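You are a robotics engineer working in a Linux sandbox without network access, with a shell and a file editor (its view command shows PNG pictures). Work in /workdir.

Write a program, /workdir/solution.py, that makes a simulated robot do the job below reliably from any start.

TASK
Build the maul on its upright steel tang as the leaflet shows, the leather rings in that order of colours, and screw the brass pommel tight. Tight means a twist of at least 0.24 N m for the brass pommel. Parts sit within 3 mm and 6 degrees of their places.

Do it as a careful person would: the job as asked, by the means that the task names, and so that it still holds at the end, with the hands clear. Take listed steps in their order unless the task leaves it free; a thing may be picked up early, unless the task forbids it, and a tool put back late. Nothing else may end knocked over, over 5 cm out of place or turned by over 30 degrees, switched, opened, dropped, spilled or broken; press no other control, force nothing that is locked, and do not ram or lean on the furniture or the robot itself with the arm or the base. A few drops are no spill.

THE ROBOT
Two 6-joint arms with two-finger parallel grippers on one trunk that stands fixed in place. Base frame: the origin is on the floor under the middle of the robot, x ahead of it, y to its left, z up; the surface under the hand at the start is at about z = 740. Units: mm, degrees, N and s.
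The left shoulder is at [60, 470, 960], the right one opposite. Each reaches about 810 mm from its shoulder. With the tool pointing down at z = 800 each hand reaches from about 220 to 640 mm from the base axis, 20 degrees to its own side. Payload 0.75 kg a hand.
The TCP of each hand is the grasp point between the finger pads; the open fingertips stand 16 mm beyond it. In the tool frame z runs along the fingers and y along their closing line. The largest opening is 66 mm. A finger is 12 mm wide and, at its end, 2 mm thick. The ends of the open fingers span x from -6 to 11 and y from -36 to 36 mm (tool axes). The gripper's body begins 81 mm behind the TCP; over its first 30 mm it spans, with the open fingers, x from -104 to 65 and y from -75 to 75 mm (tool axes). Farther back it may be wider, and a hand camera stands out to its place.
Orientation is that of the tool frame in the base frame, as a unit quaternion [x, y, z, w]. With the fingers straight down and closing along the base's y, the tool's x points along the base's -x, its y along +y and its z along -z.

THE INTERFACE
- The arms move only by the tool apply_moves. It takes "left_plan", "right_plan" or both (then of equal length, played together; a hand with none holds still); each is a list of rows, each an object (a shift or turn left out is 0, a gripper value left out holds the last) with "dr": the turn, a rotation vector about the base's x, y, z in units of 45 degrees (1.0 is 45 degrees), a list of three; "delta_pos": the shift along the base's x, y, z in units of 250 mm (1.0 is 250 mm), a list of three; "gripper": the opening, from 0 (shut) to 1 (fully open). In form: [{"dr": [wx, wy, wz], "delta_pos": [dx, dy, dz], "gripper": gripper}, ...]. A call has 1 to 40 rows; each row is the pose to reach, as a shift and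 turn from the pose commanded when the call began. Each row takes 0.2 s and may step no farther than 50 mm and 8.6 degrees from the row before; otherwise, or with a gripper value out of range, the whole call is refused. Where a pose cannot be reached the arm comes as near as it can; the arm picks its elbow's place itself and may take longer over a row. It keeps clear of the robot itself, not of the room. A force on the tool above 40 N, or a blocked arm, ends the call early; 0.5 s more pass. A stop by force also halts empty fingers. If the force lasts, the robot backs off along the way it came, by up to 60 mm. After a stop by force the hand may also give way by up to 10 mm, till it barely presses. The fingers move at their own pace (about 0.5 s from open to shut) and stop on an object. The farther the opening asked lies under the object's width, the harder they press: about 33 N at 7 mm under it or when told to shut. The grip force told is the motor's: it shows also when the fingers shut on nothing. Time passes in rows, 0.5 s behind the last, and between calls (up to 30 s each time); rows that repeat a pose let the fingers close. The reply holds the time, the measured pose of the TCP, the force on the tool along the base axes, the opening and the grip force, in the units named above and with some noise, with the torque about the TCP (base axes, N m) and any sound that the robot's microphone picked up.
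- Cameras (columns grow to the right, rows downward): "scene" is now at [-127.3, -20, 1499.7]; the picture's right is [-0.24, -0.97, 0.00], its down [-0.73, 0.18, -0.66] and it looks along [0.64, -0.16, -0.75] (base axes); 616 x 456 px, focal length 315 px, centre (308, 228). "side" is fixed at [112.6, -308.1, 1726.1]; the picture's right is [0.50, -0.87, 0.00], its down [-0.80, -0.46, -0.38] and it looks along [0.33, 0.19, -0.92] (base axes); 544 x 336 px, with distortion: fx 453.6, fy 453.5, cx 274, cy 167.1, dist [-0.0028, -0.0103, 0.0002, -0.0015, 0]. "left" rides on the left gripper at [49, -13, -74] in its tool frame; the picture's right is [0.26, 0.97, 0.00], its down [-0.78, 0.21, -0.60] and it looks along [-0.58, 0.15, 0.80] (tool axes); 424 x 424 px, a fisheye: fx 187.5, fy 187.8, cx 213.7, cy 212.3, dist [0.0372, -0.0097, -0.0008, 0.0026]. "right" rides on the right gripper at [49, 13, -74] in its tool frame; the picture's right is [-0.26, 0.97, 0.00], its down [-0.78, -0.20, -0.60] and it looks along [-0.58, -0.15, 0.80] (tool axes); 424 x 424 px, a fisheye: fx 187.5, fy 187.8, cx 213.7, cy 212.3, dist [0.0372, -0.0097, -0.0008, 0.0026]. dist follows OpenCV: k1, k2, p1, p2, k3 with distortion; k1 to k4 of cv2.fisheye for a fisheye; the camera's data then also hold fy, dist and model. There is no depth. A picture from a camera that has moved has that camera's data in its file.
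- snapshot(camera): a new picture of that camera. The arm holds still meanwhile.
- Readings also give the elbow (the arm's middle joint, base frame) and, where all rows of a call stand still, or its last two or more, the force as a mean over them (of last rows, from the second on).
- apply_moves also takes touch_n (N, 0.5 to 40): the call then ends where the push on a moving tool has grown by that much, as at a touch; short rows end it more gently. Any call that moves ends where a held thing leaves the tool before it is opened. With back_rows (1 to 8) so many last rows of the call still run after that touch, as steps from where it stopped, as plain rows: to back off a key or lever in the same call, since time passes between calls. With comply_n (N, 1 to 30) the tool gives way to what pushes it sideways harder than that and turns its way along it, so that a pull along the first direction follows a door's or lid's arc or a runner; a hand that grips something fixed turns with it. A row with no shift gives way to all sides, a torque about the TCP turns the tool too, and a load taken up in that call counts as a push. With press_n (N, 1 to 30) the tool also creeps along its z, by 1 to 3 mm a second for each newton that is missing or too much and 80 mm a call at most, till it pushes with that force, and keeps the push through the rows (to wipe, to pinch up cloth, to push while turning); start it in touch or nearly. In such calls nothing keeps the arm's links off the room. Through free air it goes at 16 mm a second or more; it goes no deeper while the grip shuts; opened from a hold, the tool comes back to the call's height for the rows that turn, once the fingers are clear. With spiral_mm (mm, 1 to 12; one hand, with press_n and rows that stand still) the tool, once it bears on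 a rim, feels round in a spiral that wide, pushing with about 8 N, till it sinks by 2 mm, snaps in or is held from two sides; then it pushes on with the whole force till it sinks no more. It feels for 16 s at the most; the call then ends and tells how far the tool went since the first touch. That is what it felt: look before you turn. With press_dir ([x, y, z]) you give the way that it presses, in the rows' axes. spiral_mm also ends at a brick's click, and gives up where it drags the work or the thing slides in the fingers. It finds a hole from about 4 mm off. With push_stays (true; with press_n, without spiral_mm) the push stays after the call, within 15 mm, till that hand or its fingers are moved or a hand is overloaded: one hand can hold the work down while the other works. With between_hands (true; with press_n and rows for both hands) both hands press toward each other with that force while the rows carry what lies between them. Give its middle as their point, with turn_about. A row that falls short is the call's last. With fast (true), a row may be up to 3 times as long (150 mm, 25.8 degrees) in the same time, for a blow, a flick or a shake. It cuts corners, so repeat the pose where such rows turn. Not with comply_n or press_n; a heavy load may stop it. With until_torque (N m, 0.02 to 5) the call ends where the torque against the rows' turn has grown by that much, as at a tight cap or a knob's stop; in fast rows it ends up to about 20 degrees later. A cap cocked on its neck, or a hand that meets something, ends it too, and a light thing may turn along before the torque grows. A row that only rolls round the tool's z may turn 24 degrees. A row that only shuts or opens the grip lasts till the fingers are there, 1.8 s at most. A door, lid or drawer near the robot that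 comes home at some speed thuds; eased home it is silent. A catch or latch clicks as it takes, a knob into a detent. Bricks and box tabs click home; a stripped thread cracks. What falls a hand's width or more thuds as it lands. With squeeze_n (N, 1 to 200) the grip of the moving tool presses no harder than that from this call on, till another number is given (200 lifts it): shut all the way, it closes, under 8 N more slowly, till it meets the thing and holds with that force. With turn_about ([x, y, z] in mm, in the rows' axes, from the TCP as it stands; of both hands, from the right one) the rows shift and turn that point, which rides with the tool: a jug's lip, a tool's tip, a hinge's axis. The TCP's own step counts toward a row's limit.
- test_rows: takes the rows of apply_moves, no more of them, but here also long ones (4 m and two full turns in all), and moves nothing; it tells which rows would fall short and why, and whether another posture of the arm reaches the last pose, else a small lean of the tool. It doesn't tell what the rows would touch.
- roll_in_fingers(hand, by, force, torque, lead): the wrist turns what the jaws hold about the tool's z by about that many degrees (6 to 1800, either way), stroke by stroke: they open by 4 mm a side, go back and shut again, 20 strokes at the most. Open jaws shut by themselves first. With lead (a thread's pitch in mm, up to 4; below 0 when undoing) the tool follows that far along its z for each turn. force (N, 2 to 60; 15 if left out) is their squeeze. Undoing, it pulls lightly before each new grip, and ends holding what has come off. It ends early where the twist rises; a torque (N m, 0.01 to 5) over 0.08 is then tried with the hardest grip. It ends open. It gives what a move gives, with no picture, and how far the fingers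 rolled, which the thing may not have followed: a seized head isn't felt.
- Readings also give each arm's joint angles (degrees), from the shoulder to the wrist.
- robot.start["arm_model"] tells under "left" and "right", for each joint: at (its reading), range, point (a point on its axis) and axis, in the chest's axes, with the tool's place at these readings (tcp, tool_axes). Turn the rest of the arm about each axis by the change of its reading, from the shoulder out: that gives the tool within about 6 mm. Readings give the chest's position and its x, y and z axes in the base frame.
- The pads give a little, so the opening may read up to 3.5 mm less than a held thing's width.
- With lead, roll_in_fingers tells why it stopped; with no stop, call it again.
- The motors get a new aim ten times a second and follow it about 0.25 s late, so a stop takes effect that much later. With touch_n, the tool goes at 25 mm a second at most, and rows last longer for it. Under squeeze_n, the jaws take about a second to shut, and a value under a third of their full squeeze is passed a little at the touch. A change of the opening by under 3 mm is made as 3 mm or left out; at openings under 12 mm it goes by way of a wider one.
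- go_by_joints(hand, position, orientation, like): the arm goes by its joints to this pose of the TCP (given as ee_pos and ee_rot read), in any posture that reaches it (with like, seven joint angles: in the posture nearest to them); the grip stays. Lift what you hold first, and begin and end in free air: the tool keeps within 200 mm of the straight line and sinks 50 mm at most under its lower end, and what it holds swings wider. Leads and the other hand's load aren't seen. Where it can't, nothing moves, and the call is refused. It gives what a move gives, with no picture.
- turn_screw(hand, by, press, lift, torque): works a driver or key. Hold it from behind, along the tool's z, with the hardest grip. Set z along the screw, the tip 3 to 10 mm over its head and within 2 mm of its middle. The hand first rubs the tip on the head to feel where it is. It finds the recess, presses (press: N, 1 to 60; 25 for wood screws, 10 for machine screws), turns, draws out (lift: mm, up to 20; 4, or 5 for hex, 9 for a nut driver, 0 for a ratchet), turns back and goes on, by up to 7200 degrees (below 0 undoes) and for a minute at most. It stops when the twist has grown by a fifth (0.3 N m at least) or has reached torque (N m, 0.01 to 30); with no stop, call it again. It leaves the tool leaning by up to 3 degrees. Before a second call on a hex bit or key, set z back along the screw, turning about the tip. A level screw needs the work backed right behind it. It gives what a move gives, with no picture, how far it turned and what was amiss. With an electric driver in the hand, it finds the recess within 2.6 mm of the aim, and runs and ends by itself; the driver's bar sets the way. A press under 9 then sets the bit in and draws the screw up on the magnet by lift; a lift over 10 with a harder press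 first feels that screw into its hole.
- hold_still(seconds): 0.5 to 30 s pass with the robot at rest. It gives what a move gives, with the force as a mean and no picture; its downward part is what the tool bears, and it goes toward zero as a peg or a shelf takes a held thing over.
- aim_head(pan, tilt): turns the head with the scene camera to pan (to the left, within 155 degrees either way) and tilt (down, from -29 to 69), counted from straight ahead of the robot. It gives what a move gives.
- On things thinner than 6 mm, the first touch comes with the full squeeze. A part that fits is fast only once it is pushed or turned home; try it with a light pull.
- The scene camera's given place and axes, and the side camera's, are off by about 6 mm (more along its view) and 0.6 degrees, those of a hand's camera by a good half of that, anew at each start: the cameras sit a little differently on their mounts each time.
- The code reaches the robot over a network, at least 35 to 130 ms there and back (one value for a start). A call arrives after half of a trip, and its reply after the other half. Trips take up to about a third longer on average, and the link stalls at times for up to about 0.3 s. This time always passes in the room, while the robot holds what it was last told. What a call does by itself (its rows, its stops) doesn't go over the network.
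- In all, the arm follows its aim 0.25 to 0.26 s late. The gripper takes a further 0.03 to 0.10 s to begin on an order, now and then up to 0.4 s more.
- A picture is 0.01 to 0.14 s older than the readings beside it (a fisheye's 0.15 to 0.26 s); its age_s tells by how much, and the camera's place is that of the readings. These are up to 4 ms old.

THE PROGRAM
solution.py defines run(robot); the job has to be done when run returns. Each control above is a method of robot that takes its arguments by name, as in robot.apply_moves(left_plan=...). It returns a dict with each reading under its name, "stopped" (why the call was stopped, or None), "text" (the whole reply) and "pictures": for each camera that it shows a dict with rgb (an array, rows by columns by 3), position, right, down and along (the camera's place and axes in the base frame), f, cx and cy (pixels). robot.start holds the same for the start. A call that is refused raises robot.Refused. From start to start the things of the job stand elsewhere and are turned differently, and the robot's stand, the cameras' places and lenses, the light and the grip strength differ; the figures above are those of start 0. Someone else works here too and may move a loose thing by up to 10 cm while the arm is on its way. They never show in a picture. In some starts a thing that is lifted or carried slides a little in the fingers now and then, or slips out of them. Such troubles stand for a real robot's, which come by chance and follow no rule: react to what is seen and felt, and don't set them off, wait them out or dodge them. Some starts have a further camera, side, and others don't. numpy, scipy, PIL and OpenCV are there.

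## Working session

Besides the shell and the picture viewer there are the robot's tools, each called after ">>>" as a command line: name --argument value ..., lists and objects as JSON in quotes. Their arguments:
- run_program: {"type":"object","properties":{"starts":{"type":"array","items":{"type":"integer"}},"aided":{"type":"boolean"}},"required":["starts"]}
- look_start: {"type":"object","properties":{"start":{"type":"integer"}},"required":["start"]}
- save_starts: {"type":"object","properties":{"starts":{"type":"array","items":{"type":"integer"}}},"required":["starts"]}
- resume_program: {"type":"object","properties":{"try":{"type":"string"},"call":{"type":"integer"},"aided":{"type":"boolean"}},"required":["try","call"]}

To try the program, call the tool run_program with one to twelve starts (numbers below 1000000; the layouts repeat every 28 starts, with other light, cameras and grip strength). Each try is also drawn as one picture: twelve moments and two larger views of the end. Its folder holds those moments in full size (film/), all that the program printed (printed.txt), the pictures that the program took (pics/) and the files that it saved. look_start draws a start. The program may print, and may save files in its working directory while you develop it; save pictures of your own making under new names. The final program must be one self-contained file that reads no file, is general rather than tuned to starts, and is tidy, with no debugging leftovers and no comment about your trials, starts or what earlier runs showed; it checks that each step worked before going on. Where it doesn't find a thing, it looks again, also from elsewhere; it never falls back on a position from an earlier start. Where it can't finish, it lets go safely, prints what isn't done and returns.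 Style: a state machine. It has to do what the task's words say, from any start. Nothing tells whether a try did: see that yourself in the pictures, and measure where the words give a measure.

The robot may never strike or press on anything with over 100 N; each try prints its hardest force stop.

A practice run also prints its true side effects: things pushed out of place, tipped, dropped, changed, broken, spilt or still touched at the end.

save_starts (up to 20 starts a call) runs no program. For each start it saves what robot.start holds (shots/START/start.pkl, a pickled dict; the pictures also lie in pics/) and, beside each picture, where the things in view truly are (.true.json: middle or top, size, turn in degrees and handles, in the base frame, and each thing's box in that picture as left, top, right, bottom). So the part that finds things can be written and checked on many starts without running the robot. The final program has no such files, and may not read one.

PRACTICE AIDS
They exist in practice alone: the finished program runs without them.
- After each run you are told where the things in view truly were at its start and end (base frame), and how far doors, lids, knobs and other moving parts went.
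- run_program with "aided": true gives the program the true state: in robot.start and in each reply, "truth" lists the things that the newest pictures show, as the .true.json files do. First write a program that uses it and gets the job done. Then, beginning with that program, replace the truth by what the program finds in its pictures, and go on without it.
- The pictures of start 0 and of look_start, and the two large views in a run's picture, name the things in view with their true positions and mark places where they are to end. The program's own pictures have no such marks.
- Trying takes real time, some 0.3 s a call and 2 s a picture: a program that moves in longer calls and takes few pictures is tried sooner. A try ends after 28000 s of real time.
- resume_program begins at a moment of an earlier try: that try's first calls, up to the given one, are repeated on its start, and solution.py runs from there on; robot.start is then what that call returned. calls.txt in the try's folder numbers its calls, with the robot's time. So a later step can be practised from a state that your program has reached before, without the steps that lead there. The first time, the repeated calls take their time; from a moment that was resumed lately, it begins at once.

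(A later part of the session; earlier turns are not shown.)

```bash
cd /workdir; cat src/d_parts.py
```

```text
# ---------------------------------------------------------------- seeing the parts

# Shades as logarithms relative to the mat's colour: least and most light, redness, blueness, spread.
SHADES = {
    "mat": [(-0.9, 0.3, 0.0, 0.0, 0.06)],
    "table": [(-1.7, -0.9, 0.72, -0.16, 0.04), (-1.0, -0.3, 0.67, -0.09, 0.045), (-0.5, 0.1, 0.56, 0.02, 0.04)],
    "wood": [(-0.2, 0.45, 0.66, -0.29, 0.07)],
    "black": [(-3.5, -1.4, 0.1, 0.0, 0.18), (-3.5, -0.25, 0.42, 0.12, 0.07)],
    "brown": [(-2.7, -1.3, 1.05, -0.35, 0.14), (-1.3, -0.4, 0.91, -0.18, 0.075), (-0.3, 0.3, 0.73, 0.0, 0.06)],
    "red": [(-2.9, -1.4, 2.1, 0.1, 0.28), (-1.6, -0.4, 1.6, 0.17, 0.18), (-0.6, 0.2, 1.15, 0.17, 0.1)],
    "white": [(-0.15, 1.3, 0.43, 0.06, 0.07)],
    "brass": [(-1.3, -0.1, 0.47, -1.3, 0.25), (-0.3, 0.9, 0.6, -0.68, 0.18), (0.4, 1.3, 0.48, -0.22, 0.08)],
    "blue": [(-2.2, -0.8, -0.25, 0.78, 0.17), (-0.8, 0.1, 0.13, 0.6, 0.12)],
    "green": [(-1.3, -0.6, -0.45, -0.26, 0.12), (-0.6, -0.1, -0.11, -0.14, 0.06)],
}
PART_COLOURS = list(RINGS) + ["brass"]
CELL = 3.0
PLAN_X, PLAN_Y = np.arange(-290, 200, CELL), np.arange(-520, 520, CELL)
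SURE, LEAST_SCALE = 0.45, 0.4


def tones(rgb, reference):
    """Light, redness and blueness of colours, relative to another in the same picture."""
    logs = np.log((rgb + 3) / (reference + 3))
    return np.stack([logs[..., 1], logs[..., 0] - logs[..., 1], logs[..., 2] - logs[..., 1]], -1)


def likeness(tone, colour):
    light, misfits = tone[..., 0], []
    grain = (0.02 * np.exp(-light)) ** 2
    for darkest, lightest, redness, blueness, spread in SHADES[colour]:
        misfits.append(((tone[..., 1] - redness) ** 2 + (tone[..., 2] - blueness) ** 2) / (spread ** 2 + grain)
                       + (light - np.clip(light, darkest, lightest)) ** 2 / 0.015)
    return 1 / (1 + (np.min(misfits, 0) / 4) ** 2)


def disc_mean(plan, inner, outer):
    span = CELL * np.arange(-int(outer / CELL), int(outer / CELL) + 1)
    radius = np.hypot(span[:, None], span)
    kernel = ((radius >= inner) & (radius <= outer)).astype(np.float32)
    return cv2.filter2D(plan, -1, kernel / kernel.sum(), borderType=cv2.BORDER_CONSTANT)


def plan_of(views, colours, levels, known):
    """Maps of how much of each colour the pictures show on some levels, leaving out known things.

    The maps are weighted by how well each place shows; the last map is that weight.
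    """
    plans = np.zeros((len(colours) + 1, len(PLAN_X), len(PLAN_Y)), np.float32)
    for view in views:
        tone = tones(cv2.GaussianBlur(view.rgb, (0, 0), 0.7), view.mat_colour)
        likes = {colour: likeness(tone, colour) for colour in SHADES}
        total = sum(likes.values()) + 0.02
        free = view.free.copy()
        for thing in known:
            view.hide(thing.surface(10), 2, free)
        for z in levels:
            spots = grid(PLAN_X, PLAN_Y, [z])
            pixels, distance = view.project(spots), length(spots - view.eye)
            weight = view.sample(pixels, free) * (view.focal[0] * max(view.eye[2] - z, 0) / distance ** 2) ** 2
            shares = [view.sample(pixels, (likes[colour] / total).astype(np.float32)) for colour in colours]
            plans += (np.array(shares + [np.ones(len(spots))]) * weight).reshape(plans.shape)
    return plans


def peaks(score, least):
    """The local maxima of a map as (value, spot)."""
    tops = (score > least) & (score == cv2.dilate(score, np.ones((9, 9))))
    return [(score[i, j], np.array([PLAN_X[i], PLAN_Y[j], 0])) for i, j in np.argwhere(tops)]


def spot_head(views, known):
    white, weight = plan_of(views, ["white"], MAT_Z + np.array([5, 20, 35, 50]), known)
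    score = disc_mean(white, 0, 25) / (disc_mean(weight, 0, 25) + 0.03)
    score[(PLAN_X > MAT_HIGH[0] + 15) | (PLAN_X < MAT_LOW[0] - 35)] = 0
    return [(value, spot, HEAD) for value, spot in peaks(score, 0.3)]


def spot_small_parts(views, known):
    *plans, weight = plan_of(views, PART_COLOURS, [MAT_Z + 7], known)
    inner, outer = disc_mean(weight, 0, 14) + 0.003, disc_mean(weight, 26, 34) + 0.003
    found = []
    for colour, plan in zip(PART_COLOURS, plans):
        score = disc_mean(plan, 0, 14) / inner - 1.2 * disc_mean(plan, 26, 34) / outer
        for kind in [RINGS[colour]] if colour in RINGS else [COLLAR, POMMEL]:
            found += [(value, spot, kind) for value, spot in peaks(score, 0.08)]
    return found


def level_under(spot, margin=0.0):
    """The height of the block, the mat or the table, whichever comes that near a spot."""
    if np.abs(spot[:2]).max() < BLOCK_HALF + margin:
        return BLOCK_Z
    return MAT_Z if on_mat(spot, -margin) else TABLE_Z


def tipped(kind, spot, level, outward, tilt):
    """A part over a spot that touches a level with its outward edge."""
    sine, cosine = np.sin(np.radians(tilt)), np.cos(np.radians(tilt))
    z = level + kind.height / 2 * cosine + kind.radius * sine
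    return Part(kind, spot * [1, 1, 0] + z * Z, cosine * Z + sine * outward)


def leaning(kind, rim, outward, tilt):
    """A part that rests on the table and leans on the mat's rim."""
    part = tipped(kind, rim, TABLE_Z, outward, tilt)
    part.centre += outward * (kind.height / 2 - (part.centre[2] - MAT_Z) * part.axis[2]) / (part.axis @ outward)
    return part


def rests(kind, spot, fallen):
    """The ways a part may rest near a spot, usual ones first, each with its twist's covariance and a weight.

    Only one that has fallen may be propped on something.
    """
    level = level_under(spot, 4)
    slack = np.diag(np.square([0.1, 0.1, 0.1, 6, 6, 0.1]))
    yield tipped(kind, spot, level, X, 0), slack, 1.0
    for outward in (X, Y, -X, -Y):
        beyond = spot @ outward - max(MAT_LOW @ outward[:2], MAT_HIGH @ outward[:2])
        if -8 < beyond < kind.radius + 10 and kind is not HEAD:
            part, steeper = (leaning(kind, spot - beyond * outward, outward, tilt) for tilt in (35, 45))
            along = np.cross(Z, outward)
            freedoms = np.array([np.r_[10 * along, steeper.centre - part.centre], np.r_[0, 0, 0, 6 * along]])
            yield part, freedoms.T @ freedoms + np.diag(np.square([1.5, 1.5, 1.5, 1, 1, 0.6])), 1.0
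    for outward in heading(np.arange(0, 360, 60)) if fallen else ():
        lower = level_under(spot + kind.radius * outward)
        part, steeper = (tipped(kind, spot, lower, outward, tilt) for tilt in (20, 26))
        freedoms = np.array([np.r_[6 * np.cross(Z, outward), steeper.centre - part.centre], np.r_[20 * Z, 0, 0, 0]])
        yield part, freedoms.T @ freedoms + slack, 0.88
    for outward in heading(np.arange(0, 360 if kind is POMMEL else 180, 45)):
        yield tipped(kind, spot, level, outward, 90), slack + np.diag([0, 0, 25.0 ** 2, 0, 0, 0]), 0.82


def silhouette(view, part):
    surface = part.surface()
    pixels = view.project(surface)
    hull = cv2.convexHull(pixels.astype(np.float32), returnPoints=False)[:, 0]
    hull = np.r_[hull, hull[0]]
    along = np.r_[0, np.cumsum(length(np.diff(pixels[hull], axis=0)))]
    at = np.linspace(0, along[-1], int(np.clip(along[-1] / 3, 12, 70)), endpoint=False)

    def points(where):
        return np.stack([np.interp(where % along[-1], along, c) for c in surface[hull].T], 1)

    return Outline(points(at), unit(points(at + 1) - points(at - 1)), np.tile(part.centre, (len(at), 1)))


def silhouette_edges(view, part, reach):
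    """The silhouette's points, the edges near them, their normals, how clear each is, and which show."""
    outline = silhouette(view, part)
    pixels, normal, colours, free = profiles(view, outline, reach + 2.5)
    tone = tones(colours, view.mat_colour)
    like, ground = likeness(tone, part.kind.colour), np.maximum(likeness(tone, "mat"), likeness(tone, "table"))
    change = length(tones(colours[:, 8:-2] + 5, colours[:, 2:-8] + 5) * [0.4, 1, 1])
    inside = np.maximum(like, 0.3 * (1 - ground))
    strength = (change / (change + 0.25) * np.maximum(inside[:, :-10], inside[:, 1:-9])
                * (1 - 0.7 * like[:, 10:] + 0.5 * ground[:, 10:]) * (free[:, :-10] & free[:, 10:]))
    edges = step_place(pixels, normal, colours, strength.argmax(1), 11, 0.4)
    return outline.points, edges, normal, strength.max(1) / 0.25, free[:, free.shape[1] // 2]


def hole_edges(view, part, reach):
    """The same for the rim of the hole, where the picture shows that large enough."""
    facing = unit(view.eye - part.centre) @ part.axis
    size = HOLE_RADIUS * abs(facing) * view.scale(part.centre)
    along = np.sign(facing) * part.kind.height / 2
    rim = part.circle(HOLE_RADIUS, along, int(np.clip(4 * size, 10, 24)))
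    middle = np.tile(part.centre + along * part.axis, (len(rim), 1))
    outline = Outline(rim, unit(np.cross(part.axis, rim - middle)), middle)
    pixels, normal, colours, free = profiles(view, outline, min(reach, round(size)) + 2.5)
    light = np.log(colours.max(-1) + 8)
    strength = light[:, 8:-2] - light[:, 2:-8]
    usable = free.all(1) & (size > 2.2) & (facing < 0 or part.kind is not POMMEL) & (not part.threaded)
    edges = step_place(pixels, normal, colours, strength.argmax(1), 11, 1.0)
    return rim, edges, normal, usable * strength.max(1) / 0.4, usable


def colour_shown(view, part):
    """How much a part looks like its colour. Glare can whiten a face, so its wall has to agree."""
    kind, toward = part.kind, unit(view.eye - part.centre)
    facing, colours = toward @ part.axis, list(SHADES)
    wall = part.circle(kind.radius, 0, 36)
    sides = ((wall[unit(wall - part.centre) @ unit(toward - facing * part.axis) > 0.5],
              kind.height * np.sqrt(max(1 - facing ** 2, 0))),
             (part.circle(0.68 * kind.radius, np.sign(facing) * kind.height / 2, 16), kind.radius * abs(facing)))
    logs, total = np.zeros(len(colours)), 0.0
    for points, size in sides:
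        pixels = view.project(points)
        tone = tones(view.sample(pixels)[view.sample(pixels, view.free) > 0.99], view.mat_colour)
        if len(tone):
            weight = np.clip(size * view.scale(part.centre) - 1.5, 0.05, 3) * min(len(tone), 4)
            logs += weight * np.log([likeness(tone, colour).mean() + 0.02 for colour in colours])
            total += weight
    likes = np.exp(logs / total) if total else logs
    return likes[colours.index(kind.colour)] / max(*likes, 0.3)


def hole_shown(view, part):
    """Whether a spot near the middle of the face toward the camera differs from the face all round it."""
    facing = unit(view.eye - part.centre) @ part.axis
    along = np.sign(facing) * part.kind.height / 2
    face, middle = (view.sample(view.project(part.circle(radius, along, 12))) + 5
                    for radius in (0.68 * part.kind.radius, 2.0))
    contrast = np.sort(length(tones(face, middle[:, None])))[:, 2].max()
    return HOLE_RADIUS * abs(facing) * view.scale(part.centre) > 1 and contrast > 0.3


def fit_part(views, part, spread, reaches):
    """Fits a part's edges to pictures, searching within each reach in turn.

    spread is the covariance of the part's twist; one more unknown is how much blur swells the outline.
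    The result tells how far the pictures bear it out.
    """
    home, unknowns = pose_of(np.eye(3), part.centre), np.zeros(7)
    prior = np.linalg.inv(block_diag(spread, 0.25 ** 2))
    for reach in reaches:
        motion = twisted(home, unknowns[:6]) @ inverse(home)
        matches = []
        for view in views:
            span = max(2, round(reach * view.scale(part.centre)))
            points, edges, normal, clear, free = map(np.concatenate, zip(
                *(find(view, part.moved(motion), span) for find in (silhouette_edges, hole_edges))))
            found = clear > 0.25
            matches.append((view, carry(inverse(motion), points[found]) - part.centre, edges[found],
                            normal[found], np.full(found.sum(), span / 4),
                            np.minimum(clear[found], 1) / max(free.sum(), 0.4 * len(free))))

        def misfits(x):
            poses = twisted(home, x[:, :6])[:, None]
            return [np.sum((view.project(carry(poses, points)) - edges) * normal, -1) + x[:, 6:]
                    for view, points, edges, normal, *_ in matches]

        unknowns, _, _ = refine(lambda x: np.concatenate(misfits(x), -1), unknowns, prior,
                                np.concatenate([match[4] for match in matches]))
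    fitted = part.moved(twisted(home, unknowns[:6]) @ inverse(home))
    supports = [np.sum(weights / (1 + (errors / (0.45 + 0.5 * view.scale(part.centre))) ** 4))
                * colour_shown(view, fitted)
                for errors, (view, *_, weights) in zip(misfits(unknowns[None]), matches)]
    fitted.support = np.mean(sorted(supports)[-2:])
    return fitted


def fit_held(view, part, closing):
    """Where a part is that was gripped as given, or None.

    It can only have slid along the pads, mostly down, or turned between them.
    """
    along = np.outer(closing, closing)
    spread = block_diag(np.eye(3) + 6.0 ** 2 * along,
                        0.4 ** 2 * np.eye(3) + 0.8 ** 2 * (np.eye(3) - along) + 2.5 ** 2 * np.outer(Z, Z))
    best = fit_part([view], part, spread, (2.5, 2, 1.5))
    bar = max(best.support + 0.1, SURE)
    for drop, lean in grid((0, 3, 7), (0, -15, 15)) if best.support < 0.8 else ():
        start = Part(part.kind, part.centre - drop * Z, about(closing, lean) @ part.axis)
        fitted = fit_part([view], start, spread, (4, 2, 1.5))
        if fitted.support > bar:
            best, bar = fitted, fitted.support
    return best if best.support > 0.3 else None


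def fit_stacked(view, part):
    return fit_part([view], part, np.diag(np.square([0.3, 0.3, 0.3, 0.7, 0.7, 3])), (4, 2, 1.5))


def best_views(views, point, blockers):
    """Up to three pictures that show a point largest, with nothing in the way."""
    def worth(view):
        sight = point + np.outer(np.linspace(0, 1, 80), view.eye - point)
        around = view.project(point + 10 * heading(np.arange(0, 360, 45)))
        shown = view.sample(around, view.free).mean() > 0.7 and view.eye[2] > point[2] + 15
        return view.scale(point) * (shown and all(thing.distance(sight).min() > 6 for thing in blockers))

    worths = np.array([worth(view) for view in views] + [0])
    return [views[k] for k in np.argsort(-worths)[:3] if worths[k] > max(0.55 * worths.max(), LEAST_SCALE)]


def recognise(views, kind, spot, fallen):
    """The best fit of a part near a spot."""
    best = None
    for part, spread, weight in rests(kind, spot, fallen):
        if weight < 1 and best.support > weight - 0.05:
            break
        fitted = fit_part(views, part, spread, (16, 12, 7, 4, 2) if kind is HEAD else (7, 4, 2, 1.5))
        fitted.support *= weight
        if best is None or fitted.support > best.support:
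            best = fitted
    return best


def review(views, parts, fixed, card, missing):
    """The list of loose parts, brought up to date by new pictures; the missing kind may have fallen anywhere.

    A known part that fits them only fairly has to hold its place against the new finds.
    """
    def showing(point, others):
        return best_views(views, point, fixed + [p for p in others if p.kind is HEAD])

    kept, doubtful = [], []
    for part in parts:
        shown = showing(part.centre, [other for other in parts if other is not part])
        if not shown or shown[0].scale(part.centre) < 0.6:
            kept.append(part)
            continue
        seen = recognise(shown, part.kind, part.centre, part.kind is missing)
        if seen.support > 0.78:
            kept.append(seen)
        elif seen.support > min(0.3, 0.75 * part.support):
            doubtful.append(seen if seen.support > SURE else replace(part, support=seen.support))
    for spot_some in (spot_head, spot_small_parts):
        fits = [part for part in doubtful if (part.kind is HEAD) == (spot_some is spot_head)]
        spots = [(value, spot, kind) for value, spot, kind in spot_some(views, fixed + kept)
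                 if kind is missing or level_under(spot, 5) < BLOCK_Z]
        for _, spot, kind in sorted(spots, key=lambda found: -found[0])[:45]:
            spot = spot + (max(level_under(spot), MAT_Z) + kind.height / 2) * Z
            shown = showing(spot, kept)
            if shown and card_distance(card, spot) > 0 and all(other.distance(spot) > 8 for other in fixed + kept):
                fit = recognise(shown, kind, spot, kind is missing)
                if kind in RINGS.values() and not any(hole_shown(view, fit) for view in shown):
                    fit.support *= 0.55
                if fit.support > SURE and card_distance(card, fit.surface()).min() > -3:
                    fits.append(fit)
        for part in sorted(fits, key=lambda fit: -fit.support):
            if all(other.distance(part.centre) > 4 for other in fixed + kept):
                kept.append(part)
    return kept


# ---------------------------------------------------------------- reading the leaflet

CARD_HALF, CARD_HEIGHT, CARD_UP = 210.0, 265.0, unit([134, 0, 265])
CARD_COLUMNS, CARD_PITCH, FIRST_DRAWING = 5, np.array([79.5, -87.0]), np.array([-159.0, 233.0])
RING_STEPS = range(3, 11)
# Printed colours: redness and blueness for their darkness, and an eighth of that darkness.
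INKS = {"black": (0.04, -0.03, 0.17), "brown": (0.2, -0.11, 0.18), "red": (0.47, -0.02, 0.22),
        "white": (0.06, -0.2, 0.07), "blue": (-0.3, 0.4, 0.17), "green": (-0.35, -0.15, 0.15)}


def on_card(card, spots):
    """Points on the leaflet's face, given rightward and upward from the middle of its foot."""
    return carry(card[..., None, :, :], spots[:, :1] * -Y + spots[:, 1:] * CARD_UP)


def card_distance(card, points):
    x, y, z = np.moveaxis(carry(inverse(card), points), -1, 0)
    return np.maximum.reduce([CARD_UP[0] * z - CARD_UP[2] * x, np.abs(y) - CARD_HALF, z - CARD_HEIGHT])


def find_card(view):
    """The pose of the leaflet's foot, by its light rim against the table, or None."""
    rim = np.vstack([grid(np.linspace(10 - CARD_HALF, CARD_HALF - 10, 16), [0]),
                     grid([-CARD_HALF, CARD_HALF], np.linspace(15, 110, 6))])
    inward = np.where(rim[:, 1:] > 0, -np.sign(rim) * [1, 0], [0, 1])
    light = np.log(cv2.GaussianBlur(view.rgb.min(-1), (0, 0), 1) + 20)
    best = np.array([200.0, 0, 0])
    for step, count in ((10, 12), (3, 4), (1, 3)):
        places = best + step * grid(*[range(-count, count + 1)] * 3) * [1, 1.3, 0.25]
        cards = pose_of(about(Z, places[:, 2]), places * [1, 1, 0] + TABLE_Z * Z)
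        inner, outer = (view.sample(view.project(on_card(cards, rim + side * (2 + step / 2) * inward)), light)
                        for side in (1, -1))
        contrast = (inner - outer).mean(1)
        best = places[contrast.argmax()]
    return cards[contrast.argmax()] if contrast.max() > 0.25 else None


def read_ring(views, card, step):
    """The kind of ring that is drawn in a step of the leaflet, if that is clear."""
    middle = FIRST_DRAWING + CARD_PITCH * [step % CARD_COLUMNS, step // CARD_COLUMNS]
    points = on_card(card, middle + grid(range(-32, 33), range(-14, 15)))
    readings = []
    for view in views:
        pixels = view.project(points)
        if view.sample(pixels, view.free).mean() > 0.97 and TANG.distance(
                np.linspace(view.eye, points.mean(0), 100)).min() > 12:
            patch = view.sample(pixels).reshape(65, 29, 3)
            inks = cv2.blur(patch, (9, 17))[20:-20, 4:-4].reshape(-1, 3)
            light, redness, blueness = tones(inks[inks.sum(1).argmin()], np.percentile(patch, 75, (0, 1)))
            if light < -0.2:
                readings.append((-view.scale(points[0]), redness / -light, blueness / -light, -light / 8))
    if readings:
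        misfits = length(np.array(list(INKS.values())) - np.median(sorted(readings)[:3], 0)[1:])
        if misfits.min() < 0.75 * np.sort(misfits)[1]:
            return RINGS[list(INKS)[misfits.argmin()]]
    return None
```

```bash
cd /workdir; cat src/e_bench.py
```

```text
# ---------------------------------------------------------------- the workplace

class Bench:
    """What is known of the workplace, and both arms in it."""

    def __init__(self, robot):
        self.robot = robot
        self.arms = [Arm(robot, side) for side in ("left", "right")]
        self.card = self.missing = None
        self.loose, self.stack, self.failed_grasps = [], [], []
        self.random = np.random.default_rng(0)

    @property
    def fixed(self):
        return [TANG, FOOT] + self.stack

    @property
    def seat(self):
        """The height on which the next part comes to rest."""
        return SEAT_Z + sum(part.kind.height for part in self.stack)

    def other(self, arm):
        return self.arms[arm is self.arms[0]]

    def clearance(self, balls, things):
        """How far each ball stays from the table, the board, the leaflet and some things."""
        centres, radii = balls
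        z = centres[..., 2:]
        mat = np.concatenate([np.maximum(centres[..., :2] - MAT_HIGH, MAT_LOW - centres[..., :2]), z - MAT_Z], -1)
        distances = [z[..., 0] - TABLE_Z, card_distance(self.card, centres) - 3, box_distance(mat),
                     box_distance(np.abs(centres) - [BLOCK_HALF, BLOCK_HALF, BLOCK_Z])]
        return np.min(distances + [thing.distance(centres) for thing in things], 0) - radii

    def route(self, arm, goal, margin=25.0):
        """A clear path of the joints to the goal, through up to two postures on the way."""
        other = self.other(arm)
        others, sizes = other.balls(other.q)

        def survey(q):
            centres, radii = arm.balls(q)
            apart = (length(centres[..., None, :] - others) - sizes).min(-1) - radii - 15
            return centres, np.minimum(apart, self.clearance((centres, radii), self.fixed + self.loose))

        ends, gaps = survey(np.array([arm.q, goal]))
        least_room = min(arm.room(arm.q), arm.room(goal), 0) - 1
        share = (1 - np.cos(np.linspace(0, np.pi, 29)[1:, None])) / 2
        for stops, spread in ((0, 0), (1, 8), (2, 8), (1, 20), (2, 20), (2, 20), (2, 35), (2, 35)):
            count = 40 if stops else 1
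            postures = [np.tile(arm.q, (count, 1))]
            for k in range(stops):
                along = self.random.uniform(k / stops, (k + 1) / stops, (count, 1))
                aside = self.random.normal(size=(count, 6)) * [1, 1, 1, 0.5, 1, 0] - [0, 1.2, 0.3, 0, 0, 0]
                postures.append(np.clip(arm.q + (goal - arm.q) * along + spread * aside, JOINT_LOW, JOINT_HIGH))
            postures.append(np.tile(goal, (count, 1)))
            paths = np.concatenate([a[:, None] + (b - a)[:, None] * share
                                    for a, b in zip(postures, postures[1:])], 1)
            centres, clearance = survey(paths)
            needed = np.min([gap - 2 + 0.2 * length(centres - end) for end, gap in zip(ends, gaps)], 0)
            clear = np.all(clearance > np.minimum(needed, margin), (1, 2)) & (arm.room(paths).min(1) > least_room)
            if clear.any():
                effort = length(np.diff(centres[:, :, 0], axis=1)).sum(1)
                return paths[np.argmin(np.where(clear, effort, np.inf))]
        raise Trouble("there is no clear way for the %s arm" % arm.side)

    def park(self, arm):
        if np.abs(arm.q - arm.rest).max() > 5:
            arm.follow(self.route(arm, arm.rest))

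    def travel(self, arm, pose):
        """Parks the other arm and takes this one round all obstacles to a pose."""
        self.park(self.other(arm))
        arm.correction = np.zeros(6)
        arm.follow(self.route(arm, arm.joints(pose)))

    def snapshot(self, camera):
        return View(self.robot.snapshot(camera=camera)["pictures"][camera])

    def look(self, arm):
        """A registered picture from the hand, which also corrects where the hand is believed to be."""
        view = self.snapshot(arm.side)
        view.pose = arm.mount
        for hull in finger_points(FINGER_HULL, arm.opening):
            view.hide(hull, 3 if arm.mount_known else 14)
        hand = arm.model.pose(arm.q)
        twist, information = register(view, hand, arm.mount, arm.model.doubt(arm.q))
        hand = twisted(hand, twist)
        if information.any() and not arm.held:
            arm.model.learn(arm.q, hand, information)
        arm.correction = twist_to(hand, arm.model.pose(arm.q))
        return view

    def review(self, views):
        held = [arm.load for arm in self.arms if arm.held]
        self.loose = review(views, self.loose, self.fixed + held, self.card, self.missing)

    def look_at_load(self, arm):
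        """Looks how the held part sits in the fingers, in case it has slid."""
        view = self.look(arm)
        seen = fit_held(view, arm.gripped.moved(arm.pose), arm.pose[:3, 1])
        if seen:
            arm.held = seen.moved(inverse(arm.pose))
        return view


# ---------------------------------------------------------------- planning

HOVER, TANG_HOVER = 45.0, 22.0
# The fingers' greatest tilt against a part that is to be set down, and the least bend of a steady elbow.
STEEPEST, STEADY_ELBOW = 70, 38.0
BODY_MIDDLE, BODY_HALF = np.array([-19.5, 0, -131]), np.array([84.5, 75, 50])


@dataclass
class Grasp:
    """A way to take a part; from a direct one it can go on the tang without being laid down."""
    arm: Arm
    part: Part
    pose: np.ndarray
    direct: bool
    merit: float


@dataclass
class Strokes:
    """A way to turn the pommel: how the arm holds it, and the yaws at which a stroke begins and ends."""
    arm: Arm
    held: Part
    first: float
    last: float

    @property
    def middle(self):
        return (self.first + self.last) / 2


def opening_for(kind):
    return min(2 * kind.radius + 14, FULL_OPENING)


def in_hand(kind, tilt):
    """A part in the tool's frame, gripped with the fingers leaning by tilt against its axis."""
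    axis = attitude(0, tilt)[2]
    crossing, above_middle = ([3, 0, 2], 19) if kind is HEAD else ([3.5, 0, 12], 8.5 - kind.height / 2)
    return Part(kind, crossing - above_middle * axis, axis)


def upright(held, places, yaws):
    """Poses of the tool that hold a part upright with its middle at given places."""
    ahead = unit(np.cross(Y, held.axis))
    matrix = about(Z, yaws) @ np.array([ahead, np.cross(held.axis, ahead), held.axis])
    return pose_of(matrix, places - rotate(matrix, held.centre))


def raised(pose, height):
    """A pose lifted along the pads, so that the fingers slide past what is between them."""
    closing = pose[..., :3, 1]
    return shifted(pose, height * unit(Z - closing * closing[..., 2:]))


def ease(bench, arm, poses, kind, things):
    """How well the arm takes each series of poses with its fingers open round a part; below 0, not at all."""
    q = arm.joints(poses)
    reached = (joint_room(q).min(-1) > 0) & (np.abs(np.diff(q, axis=-2)).max((-1, -2)) < 40)
    merit = np.full(reached.shape, -1.0)
    if reached.any():
        gaps = bench.clearance(arm.balls(q[reached], opening_for(kind)), things).min(-2)
        fingers, body = gaps[:, :FINGERS].min(-1) + 2, gaps[:, FINGERS:].min(-1) - 5
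        room = np.minimum(arm.room(q[reached]).min(-1), 15)
        merit[reached] = np.where((room > 0) & (fingers > 0) & (body > 0),
                                  room + 2 * np.minimum(fingers, 6) + 0.5 * np.minimum(body, 12), -1)
    return merit


def plan_threading(bench, arm, held):
    """The yaw at which the arm best slides a held part down the tang and its merit, or None."""
    lowest = bench.seat + held.kind.height / 2
    shank = held.centre + np.outer(np.linspace(0, TANG_TOP - lowest, 30), held.axis)
    if box_distance(np.abs(shank - BODY_MIDDLE) - BODY_HALF).min() < TANG_RADIUS + 2:
        return None
    aside = np.arange(-80, 81, 8)
    places = np.outer(np.linspace(lowest, TANG_TOP + TANG_HOVER + held.kind.height / 2, 4), Z)
    merits = ease(bench, arm, upright(held, places, arm.bearing + aside[:, None]), held.kind, bench.loose)
    best = np.argmax(np.where(merits > 0, merits - 0.02 * np.abs(aside), -9))
    return (arm.bearing + aside[best], merits[best]) if merits[best] > 0 else None


def plan_grasp(bench, arm, part, near=None):
    """The arm's best grasp of a part, or None; grasps turned like the pose near are preferred."""
    kind, grasps = part.kind, []
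    others = bench.fixed + [other for other in bench.loose if other is not part]
    for axis in [part.axis] if kind is POMMEL else [axis for axis in (part.axis, -part.axis) if axis[2] > -0.5]:
        frame = pose_of(about(unit(np.cross(Z, axis)), angle_between(Z, axis)), part.centre)
        for tilt in range(10, STEEPEST + 1 if axis[2] > 0.5 else 91, 5):
            held = in_hand(kind, tilt)
            poses = frame @ upright(held, np.zeros(3), np.arange(-180, 180, 6))
            poses = poses[np.abs(poses[:, 2, 1]) < 0.8]
            merits = ease(bench, arm, np.stack([raised(poses, h) for h in (0, 20, HOVER)], 1), kind, others)
            poses, merits = poses[merits > 0], merits[merits > 0]
            threading = len(poses) and plan_threading(bench, arm, held)
            if threading or len(poses) and tilt <= STEEPEST:
                merits += (threading[1] if threading else -5) - 0.25 * abs(tilt - 35) - 25 * np.abs(poses[:, 2, 1])
                merits -= 0.02 * np.abs(arm.joints(poses)[:, [3, 5]]).sum(1)
                for failed in bench.failed_grasps:
                    apart = twist_to(poses, failed)
                    merits -= 10 * ((length(apart[:, :3]) < 30) & (length(apart[:, 3:]) < 30))
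                if near is not None:
                    merits -= 0.5 * length(twist_to(poses, near)[:, :3])
                grasps.append(Grasp(arm, part, poses[merits.argmax()], bool(threading), merits.max()))
    return max(grasps, key=lambda grasp: grasp.merit, default=None)


def plan_laying(bench, arm):
    """The pose in which the arm lets go of its part on a free spot, from which it can go on the tang."""
    held, kind = arm.held, arm.held.kind
    builder = min(bench.arms, key=lambda one: length(one.base[:2]))
    spots = grid(range(-160, 100, 20), range(-340, 341, 20), [MAT_Z + kind.height / 2])
    gaps = bench.clearance((spots + 10 * Z, kind.radius), []) + kind.radius
    free = np.min([part.distance(spots) for part in bench.loose] + [np.abs(spots[:, :2]).max(1) - BLOCK_HALF], 0) - kind.radius
    costs = (np.abs(length((spots - builder.base)[:, :2]) - 500) + 0.3 * length(spots - arm.load.centre)
             - 3 * np.minimum(free, 45))
    spots = spots[np.argsort(costs)][((free > 20) & (gaps > 10) & on_mat(spots, kind.radius + 12))[np.argsort(costs)]]
    for lean in (0, 12, -12, 24, -24):
        tipped = Part(kind, held.centre, about(Y, lean) @ held.axis)
        rise = kind.radius * np.sin(np.radians(abs(lean))) * Z
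        poses = upright(tipped, (spots + rise)[:, None], np.arange(-180, 180, 15))
        merits = ease(bench, arm, np.stack([raised(poses, h) for h in (0, HOVER)], -3), kind,
                      bench.fixed + bench.loose)
        for k in np.flatnonzero(merits.max(1) > 18)[:12]:
            grasp = plan_grasp(bench, builder, Part(kind, spots[k], Z))
            if grasp and grasp.direct:
                return poses[k, merits[k].argmax()]
    raise Trouble("there is no spot to lay the %s on" % kind.name)


def plan_strokes(bench, place):
    """The way in which the pommel can be turned farthest in one go."""
    plans = []
    for arm in bench.arms:
        yaws = arm.bearing + np.arange(-120, 121, 3)
        for tilt in range(0, 70, 5):
            held = in_hand(POMMEL, tilt)
            poses = upright(held, place + np.outer([-7, 3], Z), yaws[:, None])
            bent = arm.joints(poses)[..., 2].min(-1) > STEADY_ELBOW
            fine = np.r_[False, bent & (ease(bench, arm, poses, POMMEL, []) > 17), False]
            runs = np.flatnonzero(fine[1:] != fine[:-1]).reshape(-1, 2)
            plans += [Strokes(arm, held, yaws[end - 1], yaws[first]) for first, end in runs if end - first > 12]
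    if not plans:
        raise Trouble("no arm can turn the pommel")
    return max(plans, key=lambda plan: plan.first - plan.last)


def plan_vantages(bench, point, tilts):
    """Up to three arms with poses in which their cameras show a point large, each from another side."""
    options, chosen = [], []
    for arm in bench.arms:
        matrices = attitude(*grid(range(-180, 180, 15), tilts).T)
        poses = pose_of(matrices, point - 75 * matrices[..., 2])
        q = arm.joints(poses)
        gaps = bench.clearance(arm.balls(q), bench.fixed + bench.loose).min(-1)
        options += [(np.abs(q[k] - arm.q).max(), arm, poses[k])
                    for k in np.flatnonzero((arm.room(q) > 5) & (gaps > 15))]
    for _, arm, pose in sorted(options, key=lambda option: option[0]):
        if all(angle_between(pose[:3, 1], other[:3, 1]) > 40 for _, other in chosen):
            chosen.append((arm, pose))
    return chosen[:3]
```

```bash
cd /workdir; cat src/f_job.py
```

```text
# ---------------------------------------------------------------- the job

# Places of the left hand's TCP for looking, with yaw and tilt; the right hand's are mirrored.
LOOKOUTS = [(-160, 200, 1030, -20, 5), (-120, 120, 1060, -50, 15), (-100, 260, 980, -60, 10),
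            (-200, 260, 920, 0, 10), (-200, 120, 930, -35, 40), (-120, 80, 1020, -30, 50),
            (10, 130, 1010, -25, 55)]
MORE_LOOKOUTS = [(-150, 20, 950, -50, 25), (20, 180, 930, -30, 25), (30, 340, 920, -10, 20),
                 (-120, 440, 930, 0, 0), (90, 480, 950, 0, 20)]
FROM_THE_SIDE = (45, 55)
HEAD_AIMS = [(0, 45), (-15, 50), (15, 50), (0, 35), (0, 60)]
# Where a part is tried on the tang's tip, ahead of and beside where the pictures put it.
PROBES = [(0, 0), (0, 0), (-2.5, 0), (2.5, 0), (0, 2.5), (0, -2.5), (-5, 0), (5, 0), (-3, -3), (3, 3)]
# A part that sticks deeper than this over the tang's tip has turned in the fingers.
COCKED = 4.5
# The thread's pitch, how far the pommel drops over the tang's tip, and its place when it is home.
PITCH, POMMEL_SINK, POMMEL_HOME = 1.25, 5.7, 951.0
# Twists on the pommel, beyond the drag of the arm's own joints: it begins to bind, and it is tight.
BINDING, TIGHT = 0.14, 0.27
SHORT_STROKE, LAST_STRETCH = 12.0, 0.85
MOST_MISHAPS, MOST_CHOICES, MOST_SWEEPS = 16, 80, 3


def entry_depth(kind):
    """How deep a part has to sink over the tang's tip to be surely on it."""
    return POMMEL_SINK / 2 if kind is POMMEL else 10.0


class Job:
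    """The state machine: each state is a method that returns the next one."""

    def __init__(self, robot):
        self.robot, self.bench = robot, Bench(robot)
        self.scene, self.views, self.steps = None, [], []
        self.arm, self.grasp = None, None
        self.lost_at, self.sweeping = np.zeros(3), None
        self.strokes, self.drags, self.twists = None, [], []
        self.mishaps, self.choices, self.vain_sweeps, self.tight = 0, 0, 0, False

    @property
    def wanted(self):
        return self.steps[len(self.bench.stack)]

    @property
    def candidates(self):
        return [part for part in self.bench.loose if part.kind is self.wanted]

    def run(self):
        state = self.make_room
        while state:
            try:
                state = state()
            except (Trouble, ValueError, self.robot.Refused) as trouble:
                print("%s: %s" % (state.__name__, trouble))
                self.mishaps += 1
                if state == self.finish:
                    break
                state = self.recover if self.mishaps < MOST_MISHAPS else self.finish
        left = [kind.name for kind in self.steps[len(self.bench.stack):]] if self.steps else ["all parts"]
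        if self.tight:
            print("Done: the maul is built and its pommel is tight.")
        else:
            print("Not done: %s." % ("putting on " + ", ".join(left) if left else "tightening the pommel"))

    # ---- getting to know the workplace

    def make_room(self):
        for arm in self.bench.arms:
            arm.follow(np.linspace(arm.q, arm.rest, 20), free=False)
            arm.jump(arm.rest)
        return self.locate

    def locate(self):
        """Finds the board and the leaflet with the head's camera."""
        for pan, tilt in HEAD_AIMS:
            self.robot.aim_head(pan=pan, tilt=tilt)
            view = self.bench.snapshot("scene")
            board = find_board(view)
            if board is None:
                continue
            register(view, inverse(board) @ view.pose, np.eye(4), np.diag([1.0, 1, 1, 400, 400, 400]))
            self.bench.card = find_card(view)
            if self.bench.card is not None:
                self.scene = view
                for arm in self.bench.arms:
                    arm.model.shoulder = inverse(board) @ arm.model.shoulder
                return self.calibrate
        raise Trouble("the board and the leaflet do not show")

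    def look_from(self, arm, lookout):
        """A picture from a lookout, drawn in toward the shoulder as far as need be; None if out of reach."""
        x, y, z, yaw, tilt = lookout
        side = -arm.mirror[0]
        pose = pose_of(attitude(side * yaw, tilt), [x, side * y, z])
        for inward in np.arange(0, 150, 10):
            nearer = shifted(pose, inward * unit((arm.base - pose[:3, 3]) * [1, 1, 0]))
            q = arm.joints(nearer)
            if q[2] > 35 and arm.room(q) > 0 and self.bench.clearance(arm.balls(q), [TANG]).min() > 30:
                return self.visit(arm, nearer)
        return None

    def visit(self, arm, pose):
        self.arm = arm
        self.bench.travel(arm, pose)
        return self.bench.look(arm)

    def close_views(self, point, tilts=(10, 30, 50)):
        for arm, pose in plan_vantages(self.bench, point, tilts):
            yield self.visit(arm, pose)

    def calibrate(self):
        """Learns where each hand and its camera truly are, and sees the parts on the way."""
        for arm in self.bench.arms:
            views = []
            for lookout in LOOKOUTS:
                views += filter(None, [self.look_from(arm, lookout)])
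                if len(views) >= 3 and not arm.mount_known:
                    arm.place_camera(views)
            self.views += views
        self.bench.review(self.views)
        return self.read_leaflet

    def read_leaflet(self):
        further = [(arm, (x, y, 990, yaw, 65)) for x, y, yaw in ((60, 140, -10), (40, 90, -40))
                   for arm in self.bench.arms]
        while True:
            rings = [read_ring([self.scene] + self.views, self.bench.card, step) for step in RING_STEPS]
            if all(rings):
                self.steps = [HEAD, COLLAR, *rings, POMMEL]
                print("The leaflet's rings:", ", ".join(ring.colour for ring in rings))
                return self.choose
            if not further:
                raise Trouble("the leaflet cannot be read")
            self.views += filter(None, [self.look_from(*further.pop(0))])

    def sweep(self):
        """Pictures of the table: from near where a part was last lost, from all over, then of likely spots."""
        bench, views = self.bench, []
        for arm in sorted(bench.arms, key=lambda one: length(one.base - self.lost_at)):
            lost_at = self.lost_at[:2] * [1, -arm.mirror[0]]
            for lookout in sorted(LOOKOUTS[:5] + MORE_LOOKOUTS, key=lambda place: length(place[:2] - lost_at)):
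                views += filter(None, [self.look_from(arm, lookout)])
                yield views[-2:]
        spots = (spot_head if self.wanted is HEAD else spot_small_parts)(views, bench.fixed + bench.loose)
        for _, spot, _ in sorted((found for found in spots if found[2] is self.wanted),
                                 key=lambda found: -found[0])[:3]:
            for view in self.close_views(spot + (MAT_Z + self.wanted.height) * Z):
                views.append(view)
                yield views[-2:]

    def search(self):
        """Looks over the table until the wanted part shows; after a false find, it goes on from there."""
        bench, known = self.bench, list(self.bench.loose)
        bench.missing, self.sweeping = self.wanted, self.sweeping or self.sweep()
        for views in self.sweeping:
            bench.review(views)
            if any(not part.among(known) for part in self.candidates):
                return self.choose
        self.sweeping = None
        if self.candidates:
            return self.choose
        print("The %s is nowhere to be seen." % self.wanted.name)
        self.vain_sweeps += 1
        return self.search if self.vain_sweeps < MOST_SWEEPS else self.finish

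    def examine(self):
        """Looks closely at a part that offers no grasp, and forgets it unless that helps."""
        bench, part = self.bench, self.candidates[0]
        bench.missing = self.wanted
        for view in self.close_views(part.centre):
            bench.review([view])
            if self.grasps_on_offer() or not part.among(bench.loose, 25):
                return self.choose
        bench.loose.remove(part.among(bench.loose, 25))
        return self.choose

    # ---- putting a part on

    def grasps_on_offer(self):
        bench = self.bench
        return list(filter(None, (plan_grasp(bench, arm, part) for part in self.candidates for arm in bench.arms)))

    def choose(self):
        if len(self.bench.stack) == len(self.steps):
            return self.reach_pommel
        self.choices += 1
        if self.choices > MOST_CHOICES:
            return self.finish
        grasps = self.grasps_on_offer()
        if not grasps:
            return self.examine if self.candidates else self.search
        self.grasp = max(grasps, key=lambda grasp: grasp.merit + 60 * min(grasp.part.support, 0.75))
        self.arm = self.grasp.arm
        return self.approach

    def approach(self):
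        """Goes over the chosen part and plans the grasp anew from what shows there."""
        bench, arm, grasp = self.bench, self.arm, self.grasp
        arm.grip(opening_for(self.wanted))
        for _ in range(3):
            bench.travel(arm, raised(grasp.pose, HOVER))
            bench.review([bench.look(arm)])
            self.lost_at = grasp.part.centre
            part = grasp.part.among(bench.loose, 25)
            grasp = part and plan_grasp(bench, arm, part, arm.pose)
            if not grasp:
                return self.choose
            change = twist_to(raised(grasp.pose, HOVER), arm.pose)
            if length(change[:3]) < 12 and length(change[3:]) < 12:
                self.grasp = grasp
                return self.pick
        raise Trouble("the %s does not keep its place" % self.wanted.name)

    def pick(self):
        bench, arm, grasp, kind = self.bench, self.arm, self.grasp, self.wanted
        arm.glide(raised(grasp.pose, 14))
        view = bench.look(arm)
        part = fit_part([view], grasp.part, np.diag(np.square([0.1, 0.1, 0.1, 1.5, 1.5, 0.2])), (4, 2, 1.5))
        bench.loose.remove(grasp.part)
        if part.support < 0.25:
            raise Trouble("the %s is not where it was" % kind.name)
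        pose = shifted(grasp.pose, part.centre - grasp.part.centre)
        arm.glide(raised(pose, 5), 6)
        arm.settle(pose, 1.2, 0.8, 4)
        arm.grip(0)
        held = part.moved(inverse(arm.pose))
        upward = 1 if held.axis @ in_hand(kind, 40).axis > 0 or kind is POMMEL else -1
        arm.gripped = arm.held = Part(kind, held.centre * [1, 0, 1], upward * unit(held.axis * [1, 0, 1]))
        arm.check_hold()
        bench.missing = self.sweeping = None
        arm.glide(raised(pose, HOVER))
        self.grasp = None
        return self.thread if grasp.direct else self.lay_down

    def lay_down(self):
        """Lays the held part flat on the mat, where it can be taken so as to go on the tang."""
        bench, arm, kind = self.bench, self.arm, self.arm.held.kind
        bench.look_at_load(arm)
        pose = plan_laying(bench, arm)
        bench.travel(arm, raised(pose, HOVER))
        bench.review([bench.look_at_load(arm)])
        part = arm.held.moved(pose)
        if any(other.distance(part.centre) < kind.radius + 8 for other in bench.loose):
            raise Trouble("the spot for the %s is taken" % kind.name)
        pose = shifted(pose, (MAT_Z - part.surface()[:, 2].min()) * Z)
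        arm.glide(shifted(pose, 6 * Z))
        arm.glide(shifted(pose, -1 * Z), 4, free=False)
        bench.loose.append(Part(kind, arm.load.centre * [1, 1, 0] + (MAT_Z + kind.height / 2) * Z, Z))
        arm.release(opening_for(kind))
        arm.glide(raised(pose, HOVER), free=False)
        bench.review([bench.look(arm)])
        return self.choose

    def over_tang(self, bottom, yaw, offset=(0, 0)):
        held = self.arm.held
        return upright(held, about(Z, yaw) @ np.r_[offset, bottom + held.kind.height / 2], yaw)

    def thread(self):
        """Brings the held part over the tang and tries until the tip is in its hole."""
        bench, arm, kind = self.bench, self.arm, self.wanted
        plan = plan_threading(bench, arm, arm.held)
        if plan:
            bench.travel(arm, self.over_tang(TANG_TOP + TANG_HOVER, plan[0]))
        for probe in PROBES:
            for height in (14, 9):
                if plan:
                    arm.glide(self.over_tang(TANG_TOP + height, plan[0], probe))
                    bench.look_at_load(arm)
                    plan = plan_threading(bench, arm, arm.held) and plan
            if not plan:
                return self.lay_down
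            depth = self.try_on(plan[0], probe)
            if depth > entry_depth(kind):
                return self.lower
            if depth > COCKED:
                break
        raise Trouble("the %s does not go on the tang from this grasp" % kind.name)

    def try_on(self, yaw, probe):
        """Lowers the held part onto the tang's tip, pressing lightly, and tells how deep it sinks."""
        arm = self.arm
        arm.settle(self.over_tang(TANG_TOP + 4, yaw, probe), 0.7, 2.0, 5)
        for sink in (4, 9, 14, 19):
            arm.glide(self.over_tang(TANG_TOP - sink, yaw, probe), 3, free=False)
            depth = TANG_TOP - arm.load.bottom
            if sink > 4 and not 2 < depth <= entry_depth(arm.held.kind):
                break
        return depth

    def lower(self):
        """Guides the part down the tang to its seat and lets go."""
        arm, kind, seat = self.arm, self.wanted, self.bench.seat
        if kind is not POMMEL:
            yaw = yaw_of(arm.pose)
            if arm.load.bottom > seat + 20:
                arm.glide(self.over_tang(seat + 12, yaw), 10, free=False)
            for sink in (1, 6, 12):
                if arm.load.bottom > seat + 1.5:
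                    arm.glide(self.over_tang(seat - sink, yaw), 4, free=False)
        arm.release(opening_for(kind) + 2)
        arm.withdraw()
        return self.inspect

    def inspect(self):
        """Makes sure that the part sits on the stack."""
        bench, kind = self.bench, self.wanted
        bottom = TANG_TOP - POMMEL_SINK if kind is POMMEL else bench.seat
        part = Part(kind, (bottom + kind.height / 2) * Z, Z)
        for view in chain([bench.look(self.arm)], self.close_views(part.centre, FROM_THE_SIDE)):
            seen = fit_stacked(view, part)
            if seen.support > 0.4 and length(seen.centre - part.centre) < 4:
                bench.stack.append(part)
                return self.choose
        print("The %s is not on the tang." % kind.name)
        self.mishaps += 1
        return self.search

    # ---- screwing the pommel

    @property
    def pommel(self):
        """The pommel on the tang; its height is reckoned from how far it has been turned."""
        return self.bench.stack[-1]

    def round_pommel(self, yaws, lower=0.0):
        return upright(self.strokes.held, (max(self.pommel.centre[2], POMMEL_HOME) - lower) * Z, yaws)

    def swing(self, yaw, lower=0.0, **options):
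        """Takes the hand round the tang to a yaw."""
        start = yaw_of(self.arm.pose, self.strokes.middle)
        yaws = np.linspace(start, yaw, int(abs(yaw - start) / 3) + 2)[1:]
        return self.arm.follow(self.arm.joints(self.round_pommel(yaws, lower)), **options)

    def seize(self):
        """Grips the pommel where a stroke begins."""
        arm, first = self.arm, self.strokes.first
        self.swing(first, step=44)
        arm.settle(self.round_pommel(first), 1.2, 1.2, 3)
        arm.grip(0)
        if abs(arm.opening - 2 * POMMEL.radius) > 5:
            raise Trouble("the fingers do not close on the pommel")

    def stroke(self, angle, **options):
        """Turns the gripped pommel clockwise, pressing lightly; False if a stop ended that."""
        start = yaw_of(self.arm.pose, self.strokes.middle)
        whole = self.swing(start - angle, 1.5, free=False, **options)
        self.pommel.centre -= PITCH * (start - yaw_of(self.arm.pose, self.strokes.middle)) / 360 * Z
        return whole

    def reach_pommel(self):
        """Puts the open fingers round the pommel and looks from both ends of a stroke."""
        bench = self.bench
        self.strokes = plan_strokes(bench, self.pommel.centre)
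        arm, pose = self.strokes.arm, self.round_pommel(self.strokes.middle)
        arm.grip(opening_for(POMMEL))
        self.visit(arm, shifted(pose, -50 * pose[:3, 2]))
        arm.glide(pose)
        for yaw in (self.strokes.last, self.strokes.first):
            self.swing(yaw, step=44)
            bench.look(arm)
        return self.run_down

    def run_down(self):
        """One long stroke, while the pommel is well above its seat."""
        to_go = 360 * (self.pommel.centre[2] - POMMEL_HOME - LAST_STRETCH) / PITCH
        if to_go < 3 * SHORT_STROKE:
            return self.tighten
        self.seize()
        whole = self.stroke(min(to_go, self.strokes.first - self.strokes.last), step=36, until_torque=TIGHT)
        if whole:
            self.drags.append(self.arm.torque[2])
        self.arm.grip(opening_for(POMMEL))
        return self.run_down if whole else self.tighten

    def tighten(self):
        """Up to three short strokes in one grip; the greatest twist is noted.

        That brings the pads onto the pommel's flats; slipping farther would lever the tang out of its socket.
        """
        self.seize()
        twist = 0.0
        for _ in range(3):
            if twist < TIGHT:
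                self.stroke(SHORT_STROKE, step=16)
                twist = max(twist, self.arm.torque[2] - np.median(self.drags or [0.1]))
        self.twists.append(twist)
        self.arm.grip(opening_for(POMMEL))
        if self.firm or self.grips_over(BINDING) > 12 or self.pommel.centre[2] < POMMEL_HOME - 2.5:
            self.arm.withdraw()
            return self.check_pommel
        return self.tighten if twist > BINDING else self.run_down

    def grips_over(self, twist):
        return sum(felt >= twist for felt in self.twists)

    @property
    def firm(self):
        return self.grips_over(TIGHT) >= 3

    def check_pommel(self):
        """Makes sure that the pommel is down on the rings."""
        for view in self.close_views(self.pommel.centre, FROM_THE_SIDE):
            seen = fit_stacked(view, Part(POMMEL, (POMMEL_HOME + 2) * Z, Z))
            if seen.support > 0.35 and seen.centre[2] > POMMEL_HOME + 2.5:
                self.pommel.centre, self.twists = (seen.centre[2] - 1) * Z, []
                raise Trouble("the pommel is still above its seat")
            if seen.support > 0.35:
                self.tight = self.firm
                break
        return self.finish

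    # ---- trouble and the end

    def recover(self):
        """Gets the hand clear after a step has failed, and picks the job up again."""
        arm = self.arm
        if not self.scene:
            return self.locate
        if not self.steps:
            return self.read_leaflet if self.views else self.calibrate
        if arm is None:
            return self.choose
        if self.grasp:
            self.bench.failed_grasps.append(self.grasp.pose)
            self.grasp = None
        if arm.held:
            load = arm.load
            at_tang = length(load.centre[:2]) < 15
            if arm.holds():
                if at_tang and TANG_TOP - load.bottom > entry_depth(load.kind):
                    return self.lower
                arm.glide(shifted(arm.pose, 25 * Z), free=False)
                return self.lay_down
            self.lost_at = load.centre
            arm.release(opening_for(load.kind))
            arm.withdraw()
            return self.inspect if at_tang else self.search
        arm.grip(max(arm.opening, opening_for(POMMEL)))
        arm.withdraw()
        self.bench.review([self.bench.look(arm)])
        return self.choose

    def finish(self):
        """Sets down anything that is still held and parks both arms."""
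        arm = self.arm
        if arm and arm.held:
            if arm.holds() and arm.load.bottom > MAT_Z + 5:
                arm.glide(shifted(arm.pose, (MAT_Z - arm.load.bottom) * Z), free=False, touch_n=12)
            arm.release(FULL_OPENING)
            arm.withdraw()
        if self.scene:
            for arm in self.bench.arms:
                self.bench.park(arm)
        return None


def run(robot):
    Job(robot).run()
```

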